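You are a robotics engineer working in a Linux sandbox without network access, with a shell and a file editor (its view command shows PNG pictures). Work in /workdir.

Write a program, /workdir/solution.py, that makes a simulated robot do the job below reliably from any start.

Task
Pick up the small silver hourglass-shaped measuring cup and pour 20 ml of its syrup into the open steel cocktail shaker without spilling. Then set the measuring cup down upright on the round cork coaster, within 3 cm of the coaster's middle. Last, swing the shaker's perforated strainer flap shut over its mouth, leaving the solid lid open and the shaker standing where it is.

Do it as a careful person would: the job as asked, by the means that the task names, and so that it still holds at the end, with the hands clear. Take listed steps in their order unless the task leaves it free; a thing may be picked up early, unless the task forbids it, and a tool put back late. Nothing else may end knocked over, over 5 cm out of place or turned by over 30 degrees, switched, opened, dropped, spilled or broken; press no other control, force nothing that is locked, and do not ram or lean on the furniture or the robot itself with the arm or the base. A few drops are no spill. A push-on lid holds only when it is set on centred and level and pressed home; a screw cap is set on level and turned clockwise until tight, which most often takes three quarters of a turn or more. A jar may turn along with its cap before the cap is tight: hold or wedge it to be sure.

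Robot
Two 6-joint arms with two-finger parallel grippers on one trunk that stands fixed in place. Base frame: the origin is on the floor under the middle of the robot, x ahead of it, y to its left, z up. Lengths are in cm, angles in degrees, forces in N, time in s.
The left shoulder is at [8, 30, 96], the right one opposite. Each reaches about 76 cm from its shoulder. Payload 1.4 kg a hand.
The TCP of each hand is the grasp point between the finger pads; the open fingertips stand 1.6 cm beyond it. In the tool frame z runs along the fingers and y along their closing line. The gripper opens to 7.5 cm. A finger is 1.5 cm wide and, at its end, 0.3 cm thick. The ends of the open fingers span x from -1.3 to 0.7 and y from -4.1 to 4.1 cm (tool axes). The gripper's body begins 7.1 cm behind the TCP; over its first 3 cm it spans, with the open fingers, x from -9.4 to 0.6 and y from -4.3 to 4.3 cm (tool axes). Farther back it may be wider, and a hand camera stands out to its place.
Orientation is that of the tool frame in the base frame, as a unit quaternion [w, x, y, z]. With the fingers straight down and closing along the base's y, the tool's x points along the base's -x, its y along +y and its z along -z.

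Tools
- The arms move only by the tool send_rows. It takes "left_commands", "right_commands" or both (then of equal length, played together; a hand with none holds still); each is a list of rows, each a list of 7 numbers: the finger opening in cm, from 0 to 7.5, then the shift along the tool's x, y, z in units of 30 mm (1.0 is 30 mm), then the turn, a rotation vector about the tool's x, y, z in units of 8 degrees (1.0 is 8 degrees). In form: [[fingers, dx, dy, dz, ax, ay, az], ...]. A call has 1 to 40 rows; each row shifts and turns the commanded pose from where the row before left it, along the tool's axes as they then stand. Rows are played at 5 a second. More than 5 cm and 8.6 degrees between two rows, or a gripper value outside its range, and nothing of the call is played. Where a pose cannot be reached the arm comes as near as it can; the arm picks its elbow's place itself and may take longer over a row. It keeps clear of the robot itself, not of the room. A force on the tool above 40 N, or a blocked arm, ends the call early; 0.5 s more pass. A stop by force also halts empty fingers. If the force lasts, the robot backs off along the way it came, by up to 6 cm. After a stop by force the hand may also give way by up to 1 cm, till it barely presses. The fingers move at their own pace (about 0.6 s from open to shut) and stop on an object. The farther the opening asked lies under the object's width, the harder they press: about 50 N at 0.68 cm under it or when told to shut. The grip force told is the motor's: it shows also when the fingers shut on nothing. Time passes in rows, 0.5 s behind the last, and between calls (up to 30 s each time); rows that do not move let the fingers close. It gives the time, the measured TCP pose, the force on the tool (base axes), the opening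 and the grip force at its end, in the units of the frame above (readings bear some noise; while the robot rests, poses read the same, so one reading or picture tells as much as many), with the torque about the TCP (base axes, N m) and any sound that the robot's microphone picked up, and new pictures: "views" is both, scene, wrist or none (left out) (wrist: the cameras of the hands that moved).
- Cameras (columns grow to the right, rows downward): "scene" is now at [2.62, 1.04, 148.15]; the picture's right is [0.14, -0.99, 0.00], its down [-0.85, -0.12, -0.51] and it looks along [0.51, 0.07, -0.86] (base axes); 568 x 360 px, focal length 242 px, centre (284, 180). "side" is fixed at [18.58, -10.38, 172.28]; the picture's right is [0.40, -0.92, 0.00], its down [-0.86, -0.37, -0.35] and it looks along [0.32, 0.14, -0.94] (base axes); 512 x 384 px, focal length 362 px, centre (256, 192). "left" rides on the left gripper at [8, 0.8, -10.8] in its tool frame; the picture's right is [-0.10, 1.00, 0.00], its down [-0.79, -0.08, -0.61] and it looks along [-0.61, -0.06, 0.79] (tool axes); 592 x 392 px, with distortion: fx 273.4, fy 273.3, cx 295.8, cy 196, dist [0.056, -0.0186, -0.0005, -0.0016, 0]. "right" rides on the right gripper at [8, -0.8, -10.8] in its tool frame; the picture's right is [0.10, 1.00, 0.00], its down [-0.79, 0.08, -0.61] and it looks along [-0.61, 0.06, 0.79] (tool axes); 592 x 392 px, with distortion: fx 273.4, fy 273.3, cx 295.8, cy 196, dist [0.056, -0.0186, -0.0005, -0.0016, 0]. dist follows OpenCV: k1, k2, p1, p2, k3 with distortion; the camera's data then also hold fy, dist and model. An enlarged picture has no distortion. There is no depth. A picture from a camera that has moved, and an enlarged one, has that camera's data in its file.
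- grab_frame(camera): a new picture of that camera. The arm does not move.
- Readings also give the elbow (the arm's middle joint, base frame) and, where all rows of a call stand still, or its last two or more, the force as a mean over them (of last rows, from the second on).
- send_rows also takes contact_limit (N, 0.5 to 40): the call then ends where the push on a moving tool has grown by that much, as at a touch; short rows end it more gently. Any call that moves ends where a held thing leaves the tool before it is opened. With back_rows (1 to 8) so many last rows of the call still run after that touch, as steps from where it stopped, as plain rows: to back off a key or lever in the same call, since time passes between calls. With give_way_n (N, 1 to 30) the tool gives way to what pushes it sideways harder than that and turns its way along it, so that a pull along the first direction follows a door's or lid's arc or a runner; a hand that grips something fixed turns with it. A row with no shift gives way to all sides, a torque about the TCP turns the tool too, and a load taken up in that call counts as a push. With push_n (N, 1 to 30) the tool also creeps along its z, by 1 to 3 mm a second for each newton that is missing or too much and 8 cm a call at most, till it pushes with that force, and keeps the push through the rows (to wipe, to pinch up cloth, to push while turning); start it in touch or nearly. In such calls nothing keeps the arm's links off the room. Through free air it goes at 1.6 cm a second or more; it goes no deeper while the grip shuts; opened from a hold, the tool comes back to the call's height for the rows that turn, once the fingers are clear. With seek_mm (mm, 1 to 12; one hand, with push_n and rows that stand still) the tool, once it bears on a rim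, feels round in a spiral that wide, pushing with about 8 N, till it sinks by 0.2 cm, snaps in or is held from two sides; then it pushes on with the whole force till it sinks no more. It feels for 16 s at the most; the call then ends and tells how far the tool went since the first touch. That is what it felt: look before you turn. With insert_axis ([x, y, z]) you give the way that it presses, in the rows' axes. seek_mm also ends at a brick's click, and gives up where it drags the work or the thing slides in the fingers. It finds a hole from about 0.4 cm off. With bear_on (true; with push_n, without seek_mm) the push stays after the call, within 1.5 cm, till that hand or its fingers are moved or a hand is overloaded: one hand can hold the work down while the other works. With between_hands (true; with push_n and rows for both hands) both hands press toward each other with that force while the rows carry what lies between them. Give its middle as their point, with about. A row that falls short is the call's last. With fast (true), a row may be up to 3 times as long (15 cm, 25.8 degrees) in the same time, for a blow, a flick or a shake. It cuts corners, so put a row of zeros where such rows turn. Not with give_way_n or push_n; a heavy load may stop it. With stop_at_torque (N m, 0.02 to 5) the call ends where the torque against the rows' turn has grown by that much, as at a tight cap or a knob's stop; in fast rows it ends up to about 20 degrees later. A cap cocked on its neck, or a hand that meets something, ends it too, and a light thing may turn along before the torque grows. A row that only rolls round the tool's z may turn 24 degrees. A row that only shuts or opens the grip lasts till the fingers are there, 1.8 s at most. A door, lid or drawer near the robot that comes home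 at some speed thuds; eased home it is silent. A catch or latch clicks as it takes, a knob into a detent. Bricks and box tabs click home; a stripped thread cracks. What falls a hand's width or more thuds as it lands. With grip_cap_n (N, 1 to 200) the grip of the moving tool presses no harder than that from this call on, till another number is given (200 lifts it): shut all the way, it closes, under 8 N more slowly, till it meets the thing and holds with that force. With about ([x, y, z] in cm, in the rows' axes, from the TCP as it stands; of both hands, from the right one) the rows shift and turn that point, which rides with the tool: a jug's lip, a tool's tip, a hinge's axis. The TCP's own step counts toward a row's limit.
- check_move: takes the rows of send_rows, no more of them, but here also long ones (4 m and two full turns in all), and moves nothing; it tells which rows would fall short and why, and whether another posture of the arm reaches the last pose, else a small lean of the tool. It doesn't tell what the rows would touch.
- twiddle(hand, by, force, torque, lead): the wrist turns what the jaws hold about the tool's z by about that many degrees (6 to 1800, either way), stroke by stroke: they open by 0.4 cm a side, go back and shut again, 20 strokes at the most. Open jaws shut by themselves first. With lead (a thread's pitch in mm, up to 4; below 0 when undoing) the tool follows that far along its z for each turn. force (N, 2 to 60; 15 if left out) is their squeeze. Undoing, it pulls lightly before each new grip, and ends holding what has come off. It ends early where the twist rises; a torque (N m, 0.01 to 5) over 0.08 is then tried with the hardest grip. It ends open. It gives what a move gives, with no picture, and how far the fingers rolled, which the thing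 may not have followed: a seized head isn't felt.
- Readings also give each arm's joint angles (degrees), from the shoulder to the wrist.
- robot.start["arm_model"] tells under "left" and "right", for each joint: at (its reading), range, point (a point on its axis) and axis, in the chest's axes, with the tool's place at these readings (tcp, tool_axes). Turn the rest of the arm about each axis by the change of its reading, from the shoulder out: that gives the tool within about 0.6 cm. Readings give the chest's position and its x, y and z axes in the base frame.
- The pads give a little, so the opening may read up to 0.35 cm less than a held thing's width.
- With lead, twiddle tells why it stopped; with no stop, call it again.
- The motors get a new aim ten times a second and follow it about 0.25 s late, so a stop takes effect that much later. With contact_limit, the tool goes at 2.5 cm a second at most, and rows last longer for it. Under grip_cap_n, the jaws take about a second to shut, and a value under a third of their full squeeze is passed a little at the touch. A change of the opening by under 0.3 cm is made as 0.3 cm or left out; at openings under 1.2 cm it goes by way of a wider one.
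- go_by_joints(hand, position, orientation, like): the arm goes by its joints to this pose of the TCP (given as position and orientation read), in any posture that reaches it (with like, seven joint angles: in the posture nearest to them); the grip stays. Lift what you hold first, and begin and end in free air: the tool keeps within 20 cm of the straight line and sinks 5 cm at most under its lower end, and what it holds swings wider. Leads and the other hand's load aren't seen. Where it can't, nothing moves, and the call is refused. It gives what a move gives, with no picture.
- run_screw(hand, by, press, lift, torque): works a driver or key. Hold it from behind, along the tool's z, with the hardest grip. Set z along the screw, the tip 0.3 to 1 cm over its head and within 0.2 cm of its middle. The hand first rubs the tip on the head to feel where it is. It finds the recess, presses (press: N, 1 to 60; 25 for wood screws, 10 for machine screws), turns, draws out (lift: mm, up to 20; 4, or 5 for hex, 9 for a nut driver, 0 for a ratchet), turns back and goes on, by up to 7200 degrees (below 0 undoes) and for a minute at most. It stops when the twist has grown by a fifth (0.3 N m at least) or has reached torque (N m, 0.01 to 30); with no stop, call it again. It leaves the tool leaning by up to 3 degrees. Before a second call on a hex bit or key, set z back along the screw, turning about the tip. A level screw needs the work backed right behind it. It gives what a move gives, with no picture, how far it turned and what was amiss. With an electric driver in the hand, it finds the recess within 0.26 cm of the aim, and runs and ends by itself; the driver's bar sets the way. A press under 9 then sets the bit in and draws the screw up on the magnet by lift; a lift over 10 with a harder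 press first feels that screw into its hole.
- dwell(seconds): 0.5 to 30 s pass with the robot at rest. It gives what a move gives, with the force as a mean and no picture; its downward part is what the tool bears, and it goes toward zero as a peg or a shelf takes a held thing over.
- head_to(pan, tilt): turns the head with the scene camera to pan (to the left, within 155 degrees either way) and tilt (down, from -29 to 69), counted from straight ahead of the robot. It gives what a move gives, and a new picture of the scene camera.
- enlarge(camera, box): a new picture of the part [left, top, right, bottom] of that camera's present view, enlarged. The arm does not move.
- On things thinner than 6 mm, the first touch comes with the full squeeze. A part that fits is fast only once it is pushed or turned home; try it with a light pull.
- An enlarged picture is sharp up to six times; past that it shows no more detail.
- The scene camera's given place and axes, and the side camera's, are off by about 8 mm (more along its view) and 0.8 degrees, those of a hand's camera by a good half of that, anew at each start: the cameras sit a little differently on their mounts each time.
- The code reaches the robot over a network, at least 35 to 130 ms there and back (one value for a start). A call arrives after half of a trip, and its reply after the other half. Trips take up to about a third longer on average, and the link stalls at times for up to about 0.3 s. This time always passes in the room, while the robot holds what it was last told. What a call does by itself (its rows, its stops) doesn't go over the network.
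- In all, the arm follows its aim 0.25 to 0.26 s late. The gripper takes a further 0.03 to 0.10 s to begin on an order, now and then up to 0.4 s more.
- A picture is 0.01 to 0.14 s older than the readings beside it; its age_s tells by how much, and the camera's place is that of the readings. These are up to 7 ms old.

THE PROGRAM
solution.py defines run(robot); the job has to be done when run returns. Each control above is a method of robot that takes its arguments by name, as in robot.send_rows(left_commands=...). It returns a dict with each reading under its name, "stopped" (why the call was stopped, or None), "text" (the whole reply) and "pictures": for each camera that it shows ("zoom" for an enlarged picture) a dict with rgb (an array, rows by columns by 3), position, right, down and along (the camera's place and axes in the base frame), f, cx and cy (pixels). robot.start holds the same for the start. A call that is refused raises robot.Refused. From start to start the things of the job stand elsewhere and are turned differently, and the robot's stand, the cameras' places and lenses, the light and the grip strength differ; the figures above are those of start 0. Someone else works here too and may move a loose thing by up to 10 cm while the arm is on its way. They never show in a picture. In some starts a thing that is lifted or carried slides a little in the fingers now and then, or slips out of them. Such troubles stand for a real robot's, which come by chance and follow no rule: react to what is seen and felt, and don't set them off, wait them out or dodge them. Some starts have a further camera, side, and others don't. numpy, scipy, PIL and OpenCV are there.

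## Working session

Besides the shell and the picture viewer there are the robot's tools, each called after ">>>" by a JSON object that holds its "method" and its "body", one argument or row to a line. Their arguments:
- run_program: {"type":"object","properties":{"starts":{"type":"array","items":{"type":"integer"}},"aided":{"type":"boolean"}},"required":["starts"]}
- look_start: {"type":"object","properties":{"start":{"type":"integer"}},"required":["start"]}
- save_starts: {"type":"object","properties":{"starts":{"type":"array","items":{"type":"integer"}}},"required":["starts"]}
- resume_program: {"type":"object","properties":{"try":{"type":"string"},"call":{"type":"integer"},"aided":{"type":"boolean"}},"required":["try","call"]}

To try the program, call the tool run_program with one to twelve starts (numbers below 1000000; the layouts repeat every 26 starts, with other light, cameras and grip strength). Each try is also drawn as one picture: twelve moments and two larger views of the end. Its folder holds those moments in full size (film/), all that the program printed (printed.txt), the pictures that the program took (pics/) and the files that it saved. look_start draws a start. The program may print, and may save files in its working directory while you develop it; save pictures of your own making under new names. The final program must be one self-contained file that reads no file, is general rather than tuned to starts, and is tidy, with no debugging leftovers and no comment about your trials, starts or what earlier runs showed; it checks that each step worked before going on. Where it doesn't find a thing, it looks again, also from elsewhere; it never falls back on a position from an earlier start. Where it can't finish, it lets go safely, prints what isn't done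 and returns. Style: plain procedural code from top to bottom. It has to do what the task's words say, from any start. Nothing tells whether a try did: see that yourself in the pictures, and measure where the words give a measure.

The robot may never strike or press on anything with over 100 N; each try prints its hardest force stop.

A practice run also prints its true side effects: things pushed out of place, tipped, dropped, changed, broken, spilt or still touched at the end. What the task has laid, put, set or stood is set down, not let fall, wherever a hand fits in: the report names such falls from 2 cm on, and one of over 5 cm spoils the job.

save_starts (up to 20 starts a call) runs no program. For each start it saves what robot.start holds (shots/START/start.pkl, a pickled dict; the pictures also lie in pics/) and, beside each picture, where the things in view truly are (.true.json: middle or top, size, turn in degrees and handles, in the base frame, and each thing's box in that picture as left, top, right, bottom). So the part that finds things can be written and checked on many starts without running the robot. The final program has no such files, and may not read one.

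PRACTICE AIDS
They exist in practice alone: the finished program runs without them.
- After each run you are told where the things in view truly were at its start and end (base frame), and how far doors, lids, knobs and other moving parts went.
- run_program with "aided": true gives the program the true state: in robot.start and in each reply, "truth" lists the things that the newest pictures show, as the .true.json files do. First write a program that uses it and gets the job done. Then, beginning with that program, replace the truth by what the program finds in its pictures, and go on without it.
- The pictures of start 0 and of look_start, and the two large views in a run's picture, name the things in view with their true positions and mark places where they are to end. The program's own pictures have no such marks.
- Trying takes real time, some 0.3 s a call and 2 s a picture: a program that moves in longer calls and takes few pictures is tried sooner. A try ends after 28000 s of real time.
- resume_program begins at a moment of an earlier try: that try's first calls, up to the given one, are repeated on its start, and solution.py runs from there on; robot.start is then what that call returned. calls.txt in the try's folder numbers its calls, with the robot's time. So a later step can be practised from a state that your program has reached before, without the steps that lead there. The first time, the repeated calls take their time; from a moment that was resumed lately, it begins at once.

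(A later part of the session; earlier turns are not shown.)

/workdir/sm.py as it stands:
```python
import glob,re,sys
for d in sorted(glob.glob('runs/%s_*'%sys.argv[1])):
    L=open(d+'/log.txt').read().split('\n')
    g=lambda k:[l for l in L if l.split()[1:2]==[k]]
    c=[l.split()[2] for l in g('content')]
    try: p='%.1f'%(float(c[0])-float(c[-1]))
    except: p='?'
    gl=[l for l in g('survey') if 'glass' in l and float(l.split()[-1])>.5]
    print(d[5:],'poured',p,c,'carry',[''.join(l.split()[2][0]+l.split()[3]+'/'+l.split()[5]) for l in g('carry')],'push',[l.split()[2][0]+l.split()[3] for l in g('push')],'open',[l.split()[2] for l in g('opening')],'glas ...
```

>>> {"method": "run_program", "body": {
  "starts": [533,3113,3274,211,4004,4116,4228,4333,4454,4555],
  "aided": true
}}

```text
start 533: the program ran to its end; ended at 360 s after 301 calls; force stops 0; side effects: none; picture: runs/029_start533/film.png
truly, at the start (base frame, cm): jigger middle [41.2, 11.0, 76.4], turned -128.0 degrees; left cocktail shaker middle [69.0, 3.0, 79.9], turned 19.0 degrees; coaster middle [42.1, -2.1, 72.3], turned 147.0 degrees; left cocktail shaker strainer middle [72.0, 5.7, 92.5], turned to 102.0 degrees (shut 0.0, open 104.0); shot glass middle [53.7, 25.4, 75.0], turned 45.0 degrees; glasswasher start button middle [50.9, -22.6, 64.1], slid to -0.0 (shut 0.0, open 0.2); glasswasher program dial middle [31.9, -4.9, 64.7], turned to 0.0 degrees (shut 0.0, open 240.0); left cocktail shaker lid middle [64.1, 3.5, 91.9], turned to 102.1 degrees (shut 0.0, open 104.0)
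truly, at the end (base frame, cm): jigger middle [42.8, -2.7, 77.0], turned -130.0 degrees; left cocktail shaker middle [69.0, 3.0, 79.9], turned 19.0 degrees; coaster middle [42.2, -2.1, 72.3], turned 147.0 degrees; left cocktail shaker strainer middle [69.2, 1.0, 87.5], turned to -0.0 degrees (shut 0.0, open 104.0); shot glass middle [53.7, 25.4, 75.0], turned 45.0 degrees; glasswasher start button middle [50.9, -22.6, 64.1], slid to -0.0 (shut 0.0, open 0.2); glasswasher program dial middle [31.9, -4.9, 64.7], turned to 0.0 degrees (shut 0.0, open 240.0)
truly, parts that move: left cocktail shaker strainer turns from 0 (shut) to 104 (open) degrees: 102 at the start, -0 to 102.1 on the way, -0 at the end; glasswasher start button slides from 0 (shut) to 2 (open) mm: -0 at the start, -0 to -0 on the way, -0 at the end; glasswasher program dial turns from 0 (shut) to 240 (open) degrees: 0 at the start, 0 to 0 on the way, 0 at the end; left cocktail shaker lid turns from 0 (shut) to 104 (open) degrees: 102.1 at the start, 102.1 to 103.1 on the way, 103.1 at the end; glasswasher door turns from 0 (shut) to 88 (open) degrees: -0 at the start, -0 to -0 on the way, -0 at the end; glasswasher power button slides from 0 (shut) to 2 (open) mm: -0 at the start, -0 to -0 on the way, -0 at the end; machine isolator switch turns from 0 (shut) to 90 (open) degrees: 90 at the start, 90 to 90 on the way, 90 at the end
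Done.
real 1200 s

start 3113: the program ran to its end; ended at 345 s after 274 calls; force stops 0; side effects: none; picture: runs/029_start3113/film.png
truly, at the start (base frame, cm): jigger middle [38.1, 12.4, 76.4], turned -77.0 degrees; left cocktail shaker middle [55.5, 14.3, 79.9], turned 65.0 degrees; coaster middle [58.5, -16.2, 72.3], turned 152.0 degrees; left cocktail shaker strainer middle [55.7, 18.3, 92.5], turned to 102.0 degrees (shut 0.0, open 104.0); left cocktail shaker lid middle [51.7, 11.1, 91.9], turned to 102.1 degrees (shut 0.0, open 104.0); shot glass middle [60.4, 24.9, 75.0], turned 45.0 degrees; glasswasher start button middle [50.9, -22.6, 64.1], slid to -0.0 (shut 0.0, open 0.2); glasswasher program dial middle [31.9, -4.9, 64.7], turned to 0.0 degrees (shut 0.0, open 240.0)
truly, at the end (base frame, cm): jigger middle [58.9, -16.2, 77.0], turned -86.0 degrees; left cocktail shaker middle [55.5, 14.3, 79.9], turned 65.0 degrees; coaster middle [58.5, -16.2, 72.3], turned 152.0 degrees; left cocktail shaker strainer middle [57.1, 13.1, 87.5], turned to -0.0 degrees (shut 0.0, open 104.0); left cocktail shaker lid middle [51.7, 11.1, 91.8], turned to 103.3 degrees (shut 0.0, open 104.0); shot glass middle [60.4, 24.9, 75.0], turned 45.0 degrees; glasswasher start button middle [50.9, -22.6, 64.1], slid to -0.0 (shut 0.0, open 0.2); glasswasher program dial middle [31.9, -4.9, 64.7], turned to 0.0 degrees (shut 0.0, open 240.0)
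truly, parts that move: left cocktail shaker strainer turns from 0 (shut) to 104 (open) degrees: 102 at the start, -0 to 102.2 on the way, -0 at the end; left cocktail shaker lid turns from 0 (shut) to 104 (open) degrees: 102.1 at the start, 102.1 to 103.3 on the way, 103.3 at the end; glasswasher start button slides from 0 (shut) to 2 (open) mm: -0 at the start, -0 to -0 on the way, -0 at the end; glasswasher program dial turns from 0 (shut) to 240 (open) degrees: 0 at the start, 0 to 0 on the way, 0 at the end; glasswasher door turns from 0 (shut) to 88 (open) degrees: -0 at the start, -0 to -0 on the way, -0 at the end; machine isolator switch turns from 0 (shut) to 90 (open) degrees: 90 at the start, 90 to 90 on the way, 90 at the end
Trouble: the cup has gone from before the fingers
Done.
real 1331 s

start 3274: the program ran to its end; ended at 308 s after 266 calls; force stops 0; side effects: none; picture: runs/029_start3274/film.png
truly, at the start (base frame, cm): jigger middle [40.4, -2.5, 76.4], turned 171.0 degrees; left cocktail shaker middle [71.6, -4.1, 79.9], turned -101.0 degrees; coaster middle [59.3, -17.2, 72.3], turned 89.0 degrees; left cocktail shaker strainer middle [72.4, -8.0, 92.5], turned to 102.0 degrees (shut 0.0, open 104.0); glasswasher program dial middle [28.3, -22.6, 64.7], turned to 0.0 degrees (shut 0.0, open 240.0); glasswasher start button middle [47.4, -40.3, 64.1], slid to -0.0 (shut 0.0, open 0.2); glasswasher power button middle [21.9, -14.9, 64.1], slid to -0.0 (shut 0.0, open 0.2); shot glass middle [59.0, 5.1, 75.0], turned 45.0 degrees
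truly, at the end (base frame, cm): jigger middle [60.4, -17.9, 77.0], turned 158.0 degrees; left cocktail shaker middle [71.6, -4.1, 79.9], turned -101.0 degrees; coaster middle [59.3, -17.2, 72.3], turned 89.0 degrees; left cocktail shaker strainer middle [69.8, -3.3, 87.5], turned to -0.0 degrees (shut 0.0, open 104.0); glasswasher program dial middle [28.3, -22.6, 64.7], turned to 0.0 degrees (shut 0.0, open 240.0); glasswasher power button middle [21.9, -14.9, 64.1], slid to -0.0 (shut 0.0, open 0.2)
truly, parts that move: left cocktail shaker strainer turns from 0 (shut) to 104 (open) degrees: 102 at the start, -0 to 102.1 on the way, -0 at the end; glasswasher program dial turns from 0 (shut) to 240 (open) degrees: 0 at the start, 0 to 0 on the way, 0 at the end; glasswasher start button slides from 0 (shut) to 2 (open) mm: -0 at the start, -0 to -0 on the way, -0 at the end; glasswasher power button slides from 0 (shut) to 2 (open) mm: -0 at the start, -0 to -0 on the way, -0 at the end; left cocktail shaker lid turns from 0 (shut) to 104 (open) degrees: 102.1 at the start, 102.1 to 103.1 on the way, 103.1 at the end; glasswasher door turns from 0 (shut) to 88 (open) degrees: -0 at the start, -0 to -0 on the way, -0 at the end; machine isolator switch turns from 0 (shut) to 90 (open) degrees: 90 at the start, 90 to 90 on the way, 90 at the end
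Done.
real 1121 s

start 211: the program ran to its end; ended at 322 s after 280 calls; force stops 0; side effects: none; picture: runs/029_start211/film.png
truly, at the start (base frame, cm): jigger middle [36.1, -0.4, 76.4], turned -168.0 degrees; left cocktail shaker middle [58.5, 4.3, 79.9], turned -135.0 degrees; coaster middle [59.1, -15.3, 72.3], turned 88.0 degrees; left cocktail shaker strainer middle [56.9, 0.6, 92.5], turned to 102.0 degrees (shut 0.0, open 104.0); shot glass middle [51.9, 23.6, 75.0], turned 45.0 degrees; glasswasher start button middle [50.9, -22.6, 64.1], slid to -0.0 (shut 0.0, open 0.2); left cocktail shaker lid middle [63.1, 6.0, 91.9], turned to 102.1 degrees (shut 0.0, open 104.0); glasswasher program dial middle [31.9, -4.9, 64.7], turned to 0.0 degrees (shut 0.0, open 240.0)
truly, at the end (base frame, cm): jigger middle [60.1, -15.0, 77.0], turned -178.0 degrees; left cocktail shaker middle [58.5, 4.3, 79.9], turned -135.0 degrees; coaster middle [59.1, -15.3, 72.3], turned 88.0 degrees; left cocktail shaker strainer middle [57.4, 6.0, 87.5], turned to -0.0 degrees (shut 0.0, open 104.0); shot glass middle [51.9, 23.6, 75.0], turned 45.0 degrees; glasswasher start button middle [50.9, -22.6, 64.1], slid to -0.0 (shut 0.0, open 0.2); glasswasher program dial middle [31.9, -4.9, 64.7], turned to 0.0 degrees (shut 0.0, open 240.0); left cocktail shaker lid middle [63.2, 6.0, 91.8], turned to 103.5 degrees (shut 0.0, open 104.0); glasswasher power button middle [25.4, 2.8, 64.1], slid to -0.0 (shut 0.0, open 0.2)
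truly, parts that move: left cocktail shaker strainer turns from 0 (shut) to 104 (open) degrees: 102 at the start, -0 to 102.2 on the way, -0 at the end; glasswasher start button slides from 0 (shut) to 2 (open) mm: -0 at the start, -0 to -0 on the way, -0 at the end; left cocktail shaker lid turns from 0 (shut) to 104 (open) degrees: 102.1 at the start, 102.1 to 103.5 on the way, 103.5 at the end; glasswasher program dial turns from 0 (shut) to 240 (open) degrees: 0 at the start, 0 to 0 on the way, 0 at the end; glasswasher door turns from 0 (shut) to 88 (open) degrees: -0 at the start, -0 to -0 on the way, -0 at the end; machine isolator switch turns from 0 (shut) to 90 (open) degrees: 90 at the start, 90 to 90 on the way, 90 at the end; glasswasher power button slides from 0 (shut) to 2 (open) mm: -0 at the start, -0 to -0 on the way, -0 at the end
Done.
real 1205 s

start 4004: the program ran to its end; ended at 353 s after 285 calls; force stops 0; side effects: none; picture: runs/029_start4004/film.png
truly, at the start (base frame, cm): jigger middle [35.4, 2.0, 76.4], turned 130.0 degrees; left cocktail shaker middle [65.8, 10.9, 79.9], turned 162.0 degrees; coaster middle [60.0, -13.6, 72.3], turned -119.0 degrees; left cocktail shaker strainer middle [61.8, 10.6, 92.5], turned to 102.0 degrees (shut 0.0, open 104.0); shot glass middle [56.5, 21.7, 75.0], turned 45.0 degrees; glasswasher start button middle [47.4, -26.2, 64.1], slid to -0.0 (shut 0.0, open 0.2); glasswasher program dial middle [28.3, -8.4, 64.7], turned to 0.0 degrees (shut 0.0, open 240.0); left cocktail shaker lid middle [69.3, 7.5, 91.9], turned to 102.1 degrees (shut 0.0, open 104.0)
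truly, at the end (base frame, cm): jigger middle [61.2, -14.3, 77.0], turned 105.0 degrees; left cocktail shaker middle [65.8, 10.9, 79.9], turned 162.0 degrees; coaster middle [60.0, -13.6, 72.3], turned -119.0 degrees; left cocktail shaker strainer middle [66.8, 12.6, 87.5], turned to -0.0 degrees (shut 0.0, open 104.0); shot glass middle [56.5, 21.7, 75.0], turned 45.0 degrees; glasswasher start button middle [47.4, -26.2, 64.1], slid to -0.0 (shut 0.0, open 0.2); glasswasher program dial middle [28.3, -8.4, 64.7], turned to 0.0 degrees (shut 0.0, open 240.0)
truly, parts that move: left cocktail shaker strainer turns from 0 (shut) to 104 (open) degrees: 102 at the start, -0 to 102.2 on the way, -0 at the end; glasswasher start button slides from 0 (shut) to 2 (open) mm: -0 at the start, -0 to -0 on the way, -0 at the end; glasswasher program dial turns from 0 (shut) to 240 (open) degrees: 0 at the start, 0 to 0 on the way, 0 at the end; left cocktail shaker lid turns from 0 (shut) to 104 (open) degrees: 102.1 at the start, 102.1 to 103.7 on the way, 103.7 at the end; glasswasher door turns from 0 (shut) to 88 (open) degrees: -0 at the start, -0 to -0 on the way, -0 at the end; machine isolator switch turns from 0 (shut) to 90 (open) degrees: 90 at the start, 90 to 90 on the way, 90 at the end
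Trouble: the left arm didn't get through: it fell short
Done.
real 1213 s

start 4116: the program ran to its end; ended at 340 s after 284 calls; force stops 0; side effects: none; picture: runs/029_start4116/film.png
truly, at the start (base frame, cm): jigger middle [35.1, 5.2, 76.4], turned -62.0 degrees; left cocktail shaker middle [70.6, 6.9, 79.9], turned 1.0 degrees; coaster middle [56.3, -13.7, 72.3], turned 112.0 degrees; left cocktail shaker strainer middle [74.3, 8.5, 92.5], turned to 102.0 degrees (shut 0.0, open 104.0); glasswasher start button middle [50.9, -29.7, 64.1], slid to -0.0 (shut 0.0, open 0.2); shot glass middle [64.6, 29.3, 75.0], turned 45.0 degrees; glasswasher program dial middle [31.9, -12.0, 64.7], turned to 0.0 degrees (shut 0.0, open 240.0); left cocktail shaker lid middle [66.1, 8.9, 91.9], turned to 102.1 degrees (shut 0.0, open 104.0)
truly, at the end (base frame, cm): jigger middle [56.3, -14.5, 77.0], turned -35.0 degrees; left cocktail shaker middle [70.6, 6.8, 79.9], turned 1.0 degrees; coaster middle [56.3, -13.7, 72.3], turned 112.0 degrees; left cocktail shaker strainer middle [70.2, 4.8, 87.5], turned to 0.3 degrees (shut 0.0, open 104.0); glasswasher program dial middle [31.9, -12.0, 64.7], turned to 0.0 degrees (shut 0.0, open 240.0); glasswasher start button middle [50.9, -29.7, 64.1], slid to -0.0 (shut 0.0, open 0.2); glasswasher power button middle [25.4, -4.3, 64.1], slid to -0.0 (shut 0.0, open 0.2); shot glass middle [64.6, 29.3, 75.0], turned 45.0 degrees; left cocktail shaker lid middle [66.0, 8.9, 91.8], turned to 103.9 degrees (shut 0.0, open 104.0)
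truly, parts that move: left cocktail shaker strainer turns from 0 (shut) to 104 (open) degrees: 102 at the start, 0.3 to 102.1 on the way, 0.3 at the end; glasswasher start button slides from 0 (shut) to 2 (open) mm: -0 at the start, -0 to -0 on the way, -0 at the end; glasswasher program dial turns from 0 (shut) to 240 (open) degrees: 0 at the start, 0 to 0 on the way, 0 at the end; left cocktail shaker lid turns from 0 (shut) to 104 (open) degrees: 102.1 at the start, 102.1 to 103.9 on the way, 103.9 at the end; glasswasher door turns from 0 (shut) to 88 (open) degrees: -0 at the start, -0 to -0 on the way, -0 at the end; machine isolator switch turns from 0 (shut) to 90 (open) degrees: 90 at the start, 90 to 90 on the way, 90 at the end; glasswasher power button slides from 0 (shut) to 2 (open) mm: -0 at the start, -0 to -0 on the way, -0 at the end
Trouble: the right arm didn't get through: stopped in row 4 (right hand): the arm was blocked; the commanded pose is now the measured one
Trouble: the right arm didn't get through: stopped in row 3 (right hand): the arm was blocked; the commanded pose is now the measured one
Trouble: the right arm didn't get through: stopped in row 3 (right hand): the arm was blocked; the commanded pose is now the measured one
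Done.
real 1204 s

start 4228: the program ran to its end; ended at 343 s after 292 calls; force stops 0; side effects: none; picture: runs/029_start4228/film.png
truly, at the start (base frame, cm): jigger middle [37.1, 3.9, 76.4], turned 82.0 degrees; left cocktail shaker middle [75.1, 13.4, 79.9], turned -2.0 degrees; coaster middle [64.1, 3.7, 72.3], turned 26.0 degrees; left cocktail shaker strainer middle [78.8, 14.8, 92.5], turned to 102.0 degrees (shut 0.0, open 104.0); shot glass middle [58.8, 30.5, 75.0], turned 45.0 degrees; glasswasher start button middle [50.9, -22.6, 64.1], slid to -0.0 (shut 0.0, open 0.2); left cocktail shaker lid middle [70.7, 15.7, 91.9], turned to 102.1 degrees (shut 0.0, open 104.0); glasswasher program dial middle [31.9, -4.9, 64.7], turned to 0.0 degrees (shut 0.0, open 240.0)
truly, at the end (base frame, cm): jigger middle [64.6, 3.4, 77.0], turned 89.0 degrees; left cocktail shaker middle [75.1, 13.4, 79.9], turned -2.0 degrees; coaster middle [64.1, 3.7, 72.3], turned 26.0 degrees; left cocktail shaker strainer middle [74.6, 11.5, 87.5], turned to -0.0 degrees (shut 0.0, open 104.0); shot glass middle [58.8, 30.5, 75.0], turned 45.0 degrees; glasswasher start button middle [50.9, -22.6, 64.1], slid to -0.0 (shut 0.0, open 0.2); glasswasher program dial middle [31.9, -4.9, 64.7], turned to 0.0 degrees (shut 0.0, open 240.0)
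truly, parts that move: left cocktail shaker strainer turns from 0 (shut) to 104 (open) degrees: 102 at the start, -0 to 102.1 on the way, -0 at the end; glasswasher start button slides from 0 (shut) to 2 (open) mm: -0 at the start, -0 to -0 on the way, -0 at the end; left cocktail shaker lid turns from 0 (shut) to 104 (open) degrees: 102.1 at the start, 102.1 to 104 on the way, 104 at the end; glasswasher program dial turns from 0 (shut) to 240 (open) degrees: 0 at the start, 0 to 0 on the way, 0 at the end; glasswasher door turns from 0 (shut) to 88 (open) degrees: -0 at the start, -0 to -0 on the way, -0 at the end; machine isolator switch turns from 0 (shut) to 90 (open) degrees: 90 at the start, 90 to 90 on the way, 90 at the end
Done.
real 1122 s

start 4333: the program ran to its end; ended at 325 s after 269 calls; force stops 0; side effects: none; picture: runs/029_start4333/film.png
truly, at the start (base frame, cm): jigger middle [51.7, 15.1, 76.4], turned 53.0 degrees; left cocktail shaker middle [59.2, 4.4, 79.9], turned -168.0 degrees; coaster middle [50.4, -12.4, 72.3], turned 104.0 degrees; left cocktail shaker strainer middle [55.8, 2.1, 92.5], turned to 102.0 degrees (shut 0.0, open 104.0); shot glass middle [62.1, 33.8, 75.0], turned 45.0 degrees; glasswasher start button middle [50.9, -22.6, 64.1], slid to -0.0 (shut 0.0, open 0.2); glasswasher program dial middle [31.9, -4.9, 64.7], turned to 0.0 degrees (shut 0.0, open 240.0); left cocktail shaker lid middle [63.9, 3.2, 91.9], turned to 102.1 degrees (shut 0.0, open 104.0)
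truly, at the end (base frame, cm): jigger middle [50.9, -11.8, 77.0], turned 40.0 degrees; left cocktail shaker middle [59.2, 4.4, 79.9], turned -169.0 degrees; coaster middle [50.4, -12.4, 72.3], turned 104.0 degrees; left cocktail shaker strainer middle [59.2, 6.4, 87.5], turned to -0.0 degrees (shut 0.0, open 104.0); shot glass middle [62.1, 33.8, 75.0], turned 45.0 degrees; glasswasher start button middle [50.9, -22.6, 64.1], slid to -0.0 (shut 0.0, open 0.2); glasswasher program dial middle [31.9, -4.9, 64.7], turned to 0.0 degrees (shut 0.0, open 240.0); glasswasher power button middle [25.4, 2.8, 64.1], slid to -0.0 (shut 0.0, open 0.2)
truly, parts that move: left cocktail shaker strainer turns from 0 (shut) to 104 (open) degrees: 102 at the start, -0 to 102.1 on the way, -0 at the end; glasswasher start button slides from 0 (shut) to 2 (open) mm: -0 at the start, -0 to -0 on the way, -0 at the end; glasswasher program dial turns from 0 (shut) to 240 (open) degrees: 0 at the start, 0 to 0 on the way, 0 at the end; left cocktail shaker lid turns from 0 (shut) to 104 (open) degrees: 102.1 at the start, 102.1 to 103 on the way, 103 at the end; machine isolator switch turns from 0 (shut) to 90 (open) degrees: 90 at the start, 90 to 90 on the way, 90 at the end; glasswasher door turns from 0 (shut) to 88 (open) degrees: -0 at the start, -0 to -0 on the way, -0 at the end; glasswasher power button slides from 0 (shut) to 2 (open) mm: -0 at the start, -0 to -0 on the way, -0 at the end
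Done.
real 1135 s

start 4454: the program ran to its end; ended at 333 s after 271 calls; force stops 0; side effects: coaster was pushed out of place; picture: runs/029_start4454/film.png
truly, at the start (base frame, cm): jigger middle [35.1, 5.2, 76.4], turned -62.0 degrees; left cocktail shaker middle [70.6, 6.9, 79.9], turned 1.0 degrees; coaster middle [56.3, -13.7, 72.3], turned 112.0 degrees; left cocktail shaker strainer middle [74.3, 8.5, 92.5], turned to 102.0 degrees (shut 0.0, open 104.0); glasswasher start button middle [50.9, -29.7, 64.1], slid to -0.0 (shut 0.0, open 0.2); shot glass middle [64.6, 29.3, 75.0], turned 45.0 degrees; glasswasher program dial middle [31.9, -12.0, 64.7], turned to 0.0 degrees (shut 0.0, open 240.0); left cocktail shaker lid middle [66.1, 8.9, 91.9], turned to 102.1 degrees (shut 0.0, open 104.0)
truly, at the end (base frame, cm): jigger middle [61.6, -19.2, 77.0], turned -26.0 degrees; left cocktail shaker middle [70.6, 6.9, 79.9], turned 1.0 degrees; coaster middle [60.2, -19.2, 72.3], turned 153.0 degrees; left cocktail shaker strainer middle [70.2, 4.9, 87.5], turned to -0.0 degrees (shut 0.0, open 104.0); glasswasher program dial middle [31.9, -12.0, 64.7], turned to 0.0 degrees (shut 0.0, open 240.0); glasswasher start button middle [50.9, -29.7, 64.1], slid to -0.0 (shut 0.0, open 0.2); glasswasher power button middle [25.4, -4.3, 64.1], slid to -0.0 (shut 0.0, open 0.2); shot glass middle [64.6, 29.3, 75.0], turned 45.0 degrees; left cocktail shaker lid middle [66.1, 9.0, 91.8], turned to 103.4 degrees (shut 0.0, open 104.0)
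truly, parts that move: left cocktail shaker strainer turns from 0 (shut) to 104 (open) degrees: 102 at the start, -0 to 102.1 on the way, -0 at the end; glasswasher start button slides from 0 (shut) to 2 (open) mm: -0 at the start, -0 to -0 on the way, -0 at the end; glasswasher program dial turns from 0 (shut) to 240 (open) degrees: 0 at the start, 0 to 0 on the way, 0 at the end; left cocktail shaker lid turns from 0 (shut) to 104 (open) degrees: 102.1 at the start, 102.1 to 103.4 on the way, 103.4 at the end; glasswasher door turns from 0 (shut) to 88 (open) degrees: -0 at the start, -0 to -0 on the way, -0 at the end; machine isolator switch turns from 0 (shut) to 90 (open) degrees: 90 at the start, 90 to 90 on the way, 90 at the end; glasswasher power button slides from 0 (shut) to 2 (open) mm: -0 at the start, -0 to -0 on the way, -0 at the end
Trouble: the cup has shifted in the fingers and doesn't show
Done.
real 1119 s

start 4555: the program ran to its end; ended at 324 s after 266 calls; force stops 0; side effects: none; picture: runs/029_start4555/film.png
truly, at the start (base frame, cm): jigger middle [34.0, 0.9, 76.4], turned 172.0 degrees; left cocktail shaker middle [44.9, 16.2, 79.9], turned -31.0 degrees; coaster middle [54.2, -11.2, 72.3], turned -50.0 degrees; left cocktail shaker strainer middle [48.9, 15.6, 92.5], turned to 102.0 degrees (shut 0.0, open 104.0); left cocktail shaker lid middle [42.2, 20.3, 91.9], turned to 102.1 degrees (shut 0.0, open 104.0); shot glass middle [51.8, 23.5, 75.0], turned 45.0 degrees; glasswasher start button middle [50.9, -22.6, 64.1], slid to -0.0 (shut 0.0, open 0.2); glasswasher program dial middle [31.9, -4.9, 64.7], turned to 0.0 degrees (shut 0.0, open 240.0)
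truly, at the end (base frame, cm): jigger middle [54.4, -11.0, 77.0], turned -91.0 degrees; left cocktail shaker middle [44.9, 16.2, 79.9], turned -31.0 degrees; coaster middle [54.2, -11.2, 72.3], turned -50.0 degrees; left cocktail shaker strainer middle [43.6, 14.8, 87.5], turned to -0.0 degrees (shut 0.0, open 104.0); left cocktail shaker lid middle [42.2, 20.4, 91.9], turned to 102.7 degrees (shut 0.0, open 104.0); shot glass middle [51.8, 23.5, 75.0], turned 45.0 degrees; glasswasher start button middle [50.9, -22.6, 64.1], slid to -0.0 (shut 0.0, open 0.2); glasswasher program dial middle [31.9, -4.9, 64.7], turned to 0.0 degrees (shut 0.0, open 240.0)
truly, parts that move: left cocktail shaker strainer turns from 0 (shut) to 104 (open) degrees: 102 at the start, -0 to 102 on the way, -0 at the end; left cocktail shaker lid turns from 0 (shut) to 104 (open) degrees: 102.1 at the start, 102.1 to 102.7 on the way, 102.7 at the end; glasswasher start button slides from 0 (shut) to 2 (open) mm: -0 at the start, -0 to -0 on the way, -0 at the end; glasswasher program dial turns from 0 (shut) to 240 (open) degrees: 0 at the start, 0 to 0 on the way, 0 at the end; glasswasher door turns from 0 (shut) to 88 (open) degrees: -0 at the start, -0 to -0 on the way, -0 at the end; machine isolator switch turns from 0 (shut) to 90 (open) degrees: 90 at the start, 90 to 90 on the way, 90 at the end
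Done.
real 1190 s
```

```bash
cd /workdir; python3 sm.py 029; grep -v "true cup\| survey \| level " runs/029_start4454/log.txt | awk '/ content /{n++} n>=2' | cut -c1-200 | head -75;  grep calib runs/029_start4454/log.txt runs/029_start4116/log.txt
```

```text
029_start211 poured 19.0 ['26.07', '7.08'] carry ['r0.79/2.20', 'r1.80/2.20'] push ['l0.09'] open ['102.00', '0'] glass 14 reach 0 |
029_start3113 poured 18.9 ['25.01', '6.13'] carry ['r0.85/2.20', 'r0.57/2.20', 'r0.57/2.20'] push ['l0.09'] open ['102.00', '0'] glass 15 reach 0 | 215 TROUBLE the cup has gone from before the fingers
029_start3274 poured 19.9 ['25.08', '5.13'] carry ['r1.10/2.20', 'r0.83/2.20'] push ['r0.11'] open ['101.00', '0'] glass 12 reach 0 |
029_start4004 poured 19.6 ['25.82', '6.23'] carry ['r0.95/2.20', 'l2.32/2.20'] push ['l0.09'] open ['102.00', '0'] glass 10 reach 7 | 206 TROUBLE the left arm didn't get through: it fell short
029_start4116 poured 20.4 ['25.86', '5.44'] carry ['r1.60/2.20', 'l0.20/2.20'] push ['l2.57'] open ['103.00', '1.00'] glass 12 reach 0 | 152 TROUBLE the right arm didn't get through: stopped in row 4 (right hand): the arm was blocked; the commanded pose is now the measured one 157 TROUBLE the right arm didn't get through: stopped in row 3 (right hand): the arm was blocked; the commanded pose is now the measured one 162 TROUBLE the right arm didn't get through: stopped in row 3 (right hand): the arm was blocked; the commanded pose is now the measured one
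029_start4228 poured 20.9 ['25.90', '5.00'] carry ['r0.63/2.20', 'r1.14/2.20'] push ['l4.83'] open ['104.00', '0.00'] glass 11 reach 0 |
029_start4333 poured 19.1 ['25.35', '6.27'] carry ['l0.36/2.20', 'r1.67/2.20'] push ['l0.09'] open ['102.00', '0'] glass 11 reach 0 |
029_start4454 poured 20.2 ['24.87', '4.69'] carry ['r1.54/2.20', 'r0.42/2.20'] push ['l2.90'] open ['102.00', '1.00'] glass 11 reach 0 | 172 TROUBLE the cup has shifted in the fingers and doesn't show
029_start4555 poured 18.5 ['25.50', '6.98'] carry ['r0.36/2.20', 'r0.57/2.20'] push ['r0.12'] open ['102.00', '2.00'] glass 1 reach 0 |
029_start533 poured 20.0 ['25.07', '5.04'] carry ['r1.17/2.20', 'l0.51/2.20'] push ['l3.70', 'r0.31'] open ['102.00', '43.00', '2.00'] glass 13 reach 0 |
116 content 4.69 {'keep': np.float64(4.871222685756191), 'aim': np.float64(4.871222685756191)}
116 carry right 1.54 9 2.20 20 20
116 route 0.44 1 [38.79 11.34 82.8 ] z[ 0.81  0.3  -0.5 ]
123 rows r 20 [38.9 11.1 83. ] lag [ 0.1 -0.3  0.2] lead [0. 0. 0.] F [-1.7 -3.1  1.3] w 7.50 q [ 60.  28.   0. 123. -34. 125.  24.] 
123 sight cup [-0.84  4.2   0.36] 0.41 lean [0.86 0.84] #26
123 sight cup [-1.04  4.64  0.33] 0.72 lean [0.65 0.75] #27
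139 rows r 10 [42.3 17.6 81.7] lag [ 0.2 -0.1  0.5] lead [0. 0. 0.] F [-1.5 -3.9  0.2] w 7.50 q [ 61.  42.   0.  98. -22. 126.  25.] 
140 rows r 2 [42.1 17.6 81.3] lag [ 0.2 -0.2  0.5] lead [-0.2  0.1 -0.4] F [-2.8 -6.7  1.5] w 7.50 q [ 61.  43.   0.  98. -22. 126.  26.] 
140 sight cup [-0.48 -0.34 -0.89] 0.72 lean [ 1.85 -0.01] #28
142 rows r 7 [45.6 19.  80.1] lag [-0.2  0.2  0.7] lead [-0.2  0.1 -0.4] F [-4.  -5.5  0.8] w 7.50 q [ 58.  50.   0.  86. -19. 123.  25.] 
143 rows r 2 [46.1 18.7 79.8] lag [-0.1  0.2  0.8] lead [ 0.1 -0.2 -0.7] F [-3.2 -5.   1.4] w 7.50 q [ 57.  50.   0.  86. -18. 122.  25.] 
143 sight cup [ 0.27 -0.71 -0.34] 0.63 lean [ 0.1  -0.44] #29
145 rows r 7 [46.1 18.2 77.2] lag [0.  0.5 1. ] lead [ 0.1 -0.2 -0.7] F [-1.2  0.2  2.3] w 7.50 q [ 57.  53.   0.  89. -25. 122.  24.] 
146 rows r 2 [46.1 17.9 76.7] lag [0.  0.4 0.7] lead [ 0.  -0.4 -0.9] F [1.3 2.  1.2] w 7.50 q [ 57.  53.   0.  90. -27. 123.  23.] 
150 rows r 8 [46.1 17.9 76.7] lag [0.1 0.4 0.7] lead [ 0.  -0.4 -0.9] F [-0.3 -0.6  1.3] w 4.04 q [ 57.  53.   0.  91. -28. 123.  23.] 
152 rows r 6 [45.8 17.4 77. ] lag [-0.2 -0.1 -1.2] lead [ 0.  -0.4 -0.9] F [ 2.4  5.2 -3.5] w 4.04 q [ 57.  52.   0.  91. -25. 123.  23.] 
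153 rows r 4 [46.  17.6 78.6] lag [-0.2 -0.3 -1.3] lead [ 0.2 -0.   0.8] F [ 2.7  3.1 -3.6] w 4.04 q [ 57.  50.   0.  91. -24. 123.  23.] 
154 rows r 2 [46.  17.8 78.9] lag [-0.3 -0.4 -1.3] lead [0.2 0.2 1.2] F [ 1.2  2.3 -3. ] w 4.11 q [ 57.  50.   0.  91. -24. 123.  23.] 
154 grip [ 6.1  -0.04  2.77] z[-0.87  0.01 -0.5 ] 0.67 lean [0.16 0.33] #30
158 rows r 7 [48.  15.4 79.5] lag [-0.4 -0.3 -1.5] lead [0.2 0.2 1.2] F [ 0.1  0.6 -2.4] w 4.11 q [ 54.  47.   0.  95. -27. 120.  22.] 
158 grip [ 6.69 -0.29  3.16] z[-0.87  0.03 -0.49] 0.60 lean [0.3  1.15] #31
163 rows r 7 [50.3 13.1 80.4] lag [-0.4 -0.2 -1.3] lead [0.2 0.2 1.2] F [ 2.7  3.6 -2.7] w 4.11 q [ 50.  45.   0.  97. -29. 117.  20.] 
163 grip [ 6.7  -0.3   3.16] z[-0.87  0.03 -0.49] 0.59 lean [ 0.41 -0.16] #32
166 rows r 7 [52.8 10.5 80.4] lag [-0.4 -0.2 -1.3] lead [0.2 0.2 1.2] F [ 2.5  3.4 -2. ] w 4.11 q [ 46.  45.   0.  98. -30. 113.  19.] 
166 grip [ 6.68 -0.35  3.11] z[-0.87  0.03 -0.49] 0.59 lean [ 0.76 -0.61] #33
169 rows r 8 [52.9  5.7 80.3] lag [-0.3 -0.2 -1.4] lead [0.2 0.2 1.2] F [ 3.   3.8 -4.3] w 4.11 q [ 42.  39.   0. 110. -38. 109.  16.] 
169 grip [ 6.67 -0.31  3.18] z[-0.87  0.03 -0.5 ] 0.63 lean [ 0.52 -1.05] #34
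172 rows r 8 [52.8  0.7 80.6] lag [-0.3 -0.2 -1.1] lead [0.2 0.2 1.2] F [ 2.7  2.5 -3. ] w 4.00 q [ 37.  34.   0. 120. -42. 105.  14.] 
172 grip [8.69 0.11 3.07] z[-0.98  0.02 -0.19] 0.36 lean [18.33  4.39] #35
172 TROUBLE the cup has shifted in the fingers and doesn't show
177 rows r 2 [52.7  0.7 80.6] lag [-0.3 -0.2 -1.1] lead [0.2 0.2 1.2] F [ 2.9  2.  -2.8] w 4.00 q [ 37.  34.   0. 120. -43. 105.  14.] 
178 rows r 2 [52.7  0.6 80.6] lag [-0.3 -0.4 -1.1] lead [0.3 0.2 1.2] F [ 0.4  1.  -2.1] w 4.00 q [ 37.  34.   0. 121. -44. 105.  13.] 
183 rows r 22 [ 55.2 -21.3  80.6] lag [-0.3  0.1 -0.8] lead [0.3 0.2 1.2] F [-0.3 -0.7 -1.6] w 4.00 q [  6.  26.   0. 138. -55.  78.  -2.] 
184 rows r 2 [ 55.1 -21.5  80.5] lag [-0.3  0.2 -0.5] lead [ 0.3 -0.   0.8] F [ 0.4  0.7 -3. ] w 4.00 q [  6.  26.   0. 138. -54.  78.  -2.] 
185 rows r 2 [ 55.1 -21.5  80.4] lag [-0.4  0.2 -0.3] lead [ 0.3 -0.   0.8] F [-2.3  1.   0.7] w 4.00 q [  6.  27.   0. 138. -55.  78.  -2.] 
186 rows r 2 [ 55.1 -21.5  80.4] lag [-0.4  0.2 -0. ] lead [ 0.3 -0.   0.8] F [-1.7  0.3  1.5] w 4.00 q [  6.  27.   0. 138. -55.  78.  -2.] 
187 rows r 2 [ 55.2 -21.5  80.3] lag [-0.3  0.2  0.2] lead [ 0.3 -0.   0.8] F [-3.8  0.5  3.7] w 4.00 q [  6.  27.   0. 138. -55.  78.  -2.] 
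188 rows r 2 [ 55.4 -21.5  80.3] lag [-0.1  0.2  0.4] lead [ 0.3 -0.   0.8] F [-3.7  0.6  3. ] w 4.00 q [  6.  28.   0. 138. -56.  78.  -2.] 
189 rows r 2 [ 55.6 -21.5  80.2] lag [0.1 0.2 0.7] lead [ 0.3 -0.   0.8] F [-3.3  1.1  3.5] w 4.00 q [  6.  28.   0. 138. -57.  78.  -2.] 
190 rows r 2 [ 55.6 -21.4  80.2] lag [0.1 0.2 0.9] lead [ 0.3 -0.   0.8] F [-3.5  0.1  4. ] w 3.99 q [  6.  28.   0. 138. -58.  78.  -2.] 
191 rows r 2 [ 55.8 -21.4  80.1] lag [0.3 0.3 1.2] lead [ 0.3 -0.   0.8] F [-3.8  1.3  4.2] w 3.99 q [  6.  29.   0. 138. -59.  78.  -2.] 
192 rows r 2 [ 56.  -21.3  80. ] lag [0.5 0.4 1.4] lead [ 0.3 -0.   0.8] F [-2.2  0.6  4.8] w 3.98 q [  6.  30.   0. 137. -60.  78.  -2.] 
193 rows r 2 [ 56.2 -21.2  79.9] lag [0.7 0.4 1.6] lead [ 0.3 -0.   0.8] F [-3.2  1.1  4.1] w 3.98 q [  6.  30.   0. 137. -60.  78.  -2.] 
193 pressed [2.16 2.06 2.   1.94 1.88 1.81 1.78 1.74 1.63 1.56]
194 rows r 2 [ 56.1 -21.3  80.2] lag [0.6 0.4 0.7] lead [ 0.3 -0.   0.8] F [ 0.8  1.2 -1.8] w 3.98 q [  6.  29.   0. 137. -59.  77.  -2.] 
196 rows r 4 [ 55.9 -21.4  79.8] lag [0.4 0.2 0.3] lead [ 0.3 -0.   0.8] F [ 0.8  0.1 -1. ] w 7.48 q [  6.  29.   0. 137. -58.  78.  -2.] 
199 rows r 15 [ 48.2 -24.2  85.3] lag [-0.2  0.1 -0.7] lead [ 0.3 -0.   0.8] F [ 3.1  0.7 -2.7] w 7.48 q [  3.   6.   0. 154. -49.  76.  -4.] 
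199 route 1.00 1 [ 30. -35.  96.] z[ 0.44  0.37 -0.82]
202 rows r 11 [ 29.9 -35.   95.4] lag [-0.1  0.  -0.6] lead [0. 0. 0.] F [ 1.4  1.  -2.2] w 7.48 q [-24. -26.   0. 139.  42.  60. -58.] 
202 carry right 0.42 3 2.20 -30 -30
202 route 1.00 3 [ 48.03 -18.94  82.9 ] z[ 0.75 -0.43 -0.5 ]
208 rows r 20 [ 48.4 -18.9  83.3] lag [0.4 0.  0.4] lead [0. 0. 0.] F [-0.9  0.   1.7] w 7.48 q [ 29.  17.   0. 138. -28. 138.  41.] 
208 sight cup [-0.45  2.95  0.46] 0.64 lean [-0.61  0.48] #36
214 rows r 7 [ 51.3 -18.1  81.5] lag [-0.1  0.   0.2] lead [0. 0. 0.] F [-2.8 -0.9  1.4] w 7.48 q [ 28.  25.   0. 131. -30. 138.  39.] 
214 sight cup [-0.12 -0.41 -0.58] 0.58 lean [-0.28  0.9 ] #37
217 rows r 7 [ 54.9 -20.8  80.4] lag [-0.3 -0.1  0.2] lead [0. 0. 0.] F [-3.8 -0.5  2.2] w 7.48 q [ 22.  30.   0. 126. -33. 135.  34.] 
217 sight cup [ 0.25 -0.49 -0.52] 0.76 lean [ 1.34 -0.06] #38
219 rows r 7 [ 55.5 -21.4  77.5] lag [-0.2 -0.   0.2] lead [0. 0. 0.] F [-5.4 -1.1  2.2] w 7.48 q [ 21.  35.   0. 124. -35. 133.  34.] 
220 rows r 2 [ 55.7 -21.4  77.3] lag [-0.1  0.   0.2] lead [ 0.1  0.  -0.2] F [-4.  -0.5  2.4] w 7.48 q [ 21.  36.   0. 123. -35. 133.  34.] 
224 rows r 8 [ 55.8 -21.4  77.3] lag [ 0.1 -0.   0.2] lead [ 0.1  0.  -0.2] F [-1.5 -0.4  1.7] w 3.92 q [ 21.  36.   0. 123. -35. 133.  34.] 
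225 rows r 6 [ 55.7 -21.5  78.6] lag [-0.1 -0.1 -0.7] lead [ 0.1  0.  -0.2] F [ 2.9  1.3 -2.5] w 3.92 q [ 21.  33.   0. 123. -32. 133.  34.] 
226 rows r 3 [ 55.6 -21.5  79. ] lag [-0.3 -0.2 -0.9] lead [0.1 0.1 0.5] F [ 0.1  1.1 -0.5] w 3.92 q [ 21.  32.   0. 123. -31. 133.  34.] 
228 rows r 2 [ 55.6 -21.5  79.3] lag [-0.3 -0.2 -1. ] lead [0.2 0.2 0.8] F [ 3.5  1.8 -2.9] w 3.92 q [ 21.  32.   0. 123. -31. 133.  34.] 
228 grip [ 5.82 -0.14  2.63] z[-0.84  0.02 -0.54] 0.61 lean [0.26 2.16] #39
233 rows r 8 [ 60.5 -20.9  80.7] lag [-0.2  0.1  0. ] lead [0.2 0.2 0.8] F [-4.2 -0.9  1.3] w 3.92 q [ 19.  37.   0. 108. -21. 130.  34.] 
234 rows r 3 [ 60.4 -21.3  80.1] lag [-0.2  0.   0.1] lead [ 0.2 -0.1  0.2] F [-2.5 -2.  -0.3] w 3.92 q [ 18.  38.   0. 108. -20. 130.  34.] 
234 grip [ 5.82 -0.15  2.58] z[-0.85  0.02 -0.53] 0.72 lean [ 1.8  -0.17] #40
236 rows r 7 [ 62.2 -18.   80.6] lag [-0.1 -0.3 -0. ] lead [ 0.2 -0.1  0.2] F [-4.1 -2.9  1.8] w 3.92 q [ 21.  42.   0.  97. -13. 132.  37.] 
236 grip [ 5.82 -0.11  2.57] z[-0.85  0.01 -0.53] 0.70 lean [ 1.53 -0.85] #41
238 rows r 3 [ 62.4 -18.   80.5] lag [ 0.1 -0.2  0.3] lead [ 0.2 -0.1  0.2] F [-0.9 -0.3  1.9] w 3.92 q [ 21.  42.   0.  97. -14. 132.  37.] 
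239 rows r 2 [ 62.1 -17.8  79.9] lag [ 0.  -0.3  0.1] lead [-0.   0.1 -0.2] F [-0.7 -0.4  1.3] w 3.92 q [ 22.  43.   0.  97. -14. 132.  37.] 
240 rows r 2 [ 62.2 -17.8  79.8] lag [ 0.1 -0.2  0.3] lead [-0.   0.1 -0.2] F [-0.3 -2.   1.4] w 3.92 q [ 22.  43.   0.  97. -14. 132.  37.] 
241 rows r 2 [ 62.1 -17.8  79.5] lag [ 0.  -0.2  0.2] lead [-0.   0.1 -0.2] F [-1.3 -1.6  1.4] w 3.92 q [ 22.  44.   0.  97. -14. 132.  37.] 
242 rows r 2 [ 62.1 -17.8  79. ] lag [-0.  -0.3  0.1] lead [-0.   0.1 -0.2] F [-2.  -1.7  1.1] w 3.92 q [ 22.  44.   0.  97. -15. 132.  37.] 
243 rows r 2 [ 62.1 -17.7  78.8] lag [-0.  -0.2  0.1] lead [-0.   0.1 -0.2] F [-1.  -1.3  1.2] w 3.92 q [ 22.  44.   0.  97. -15. 132.  37.] 
runs/029_start4454/log.txt:6 calibrate left [ 0.23  1.6  -3.01] [ 1.28  0.12 -0.09] 0.57 lean [-0.61  0.66] #1
runs/029_start4454/log.txt:6 calibrate right [ 1.52 10.08  1.38] [ 0.53  1.55 -2.68] 0.63 lean [-7.82  4.72] #2
runs/029_start4116/log.txt:6 calibrate left [-0.15  2.34 -2.84] [-0.37  1.01 -0.51] 0.59 lean [-1.08 -0.  ] #1
runs/029_start4116/log.txt:6 calibrate right [ 1.3  10.63  1.99] [-0.72  2.14 -2.83] 0.57 lean [-8.27  4.58] #2
```

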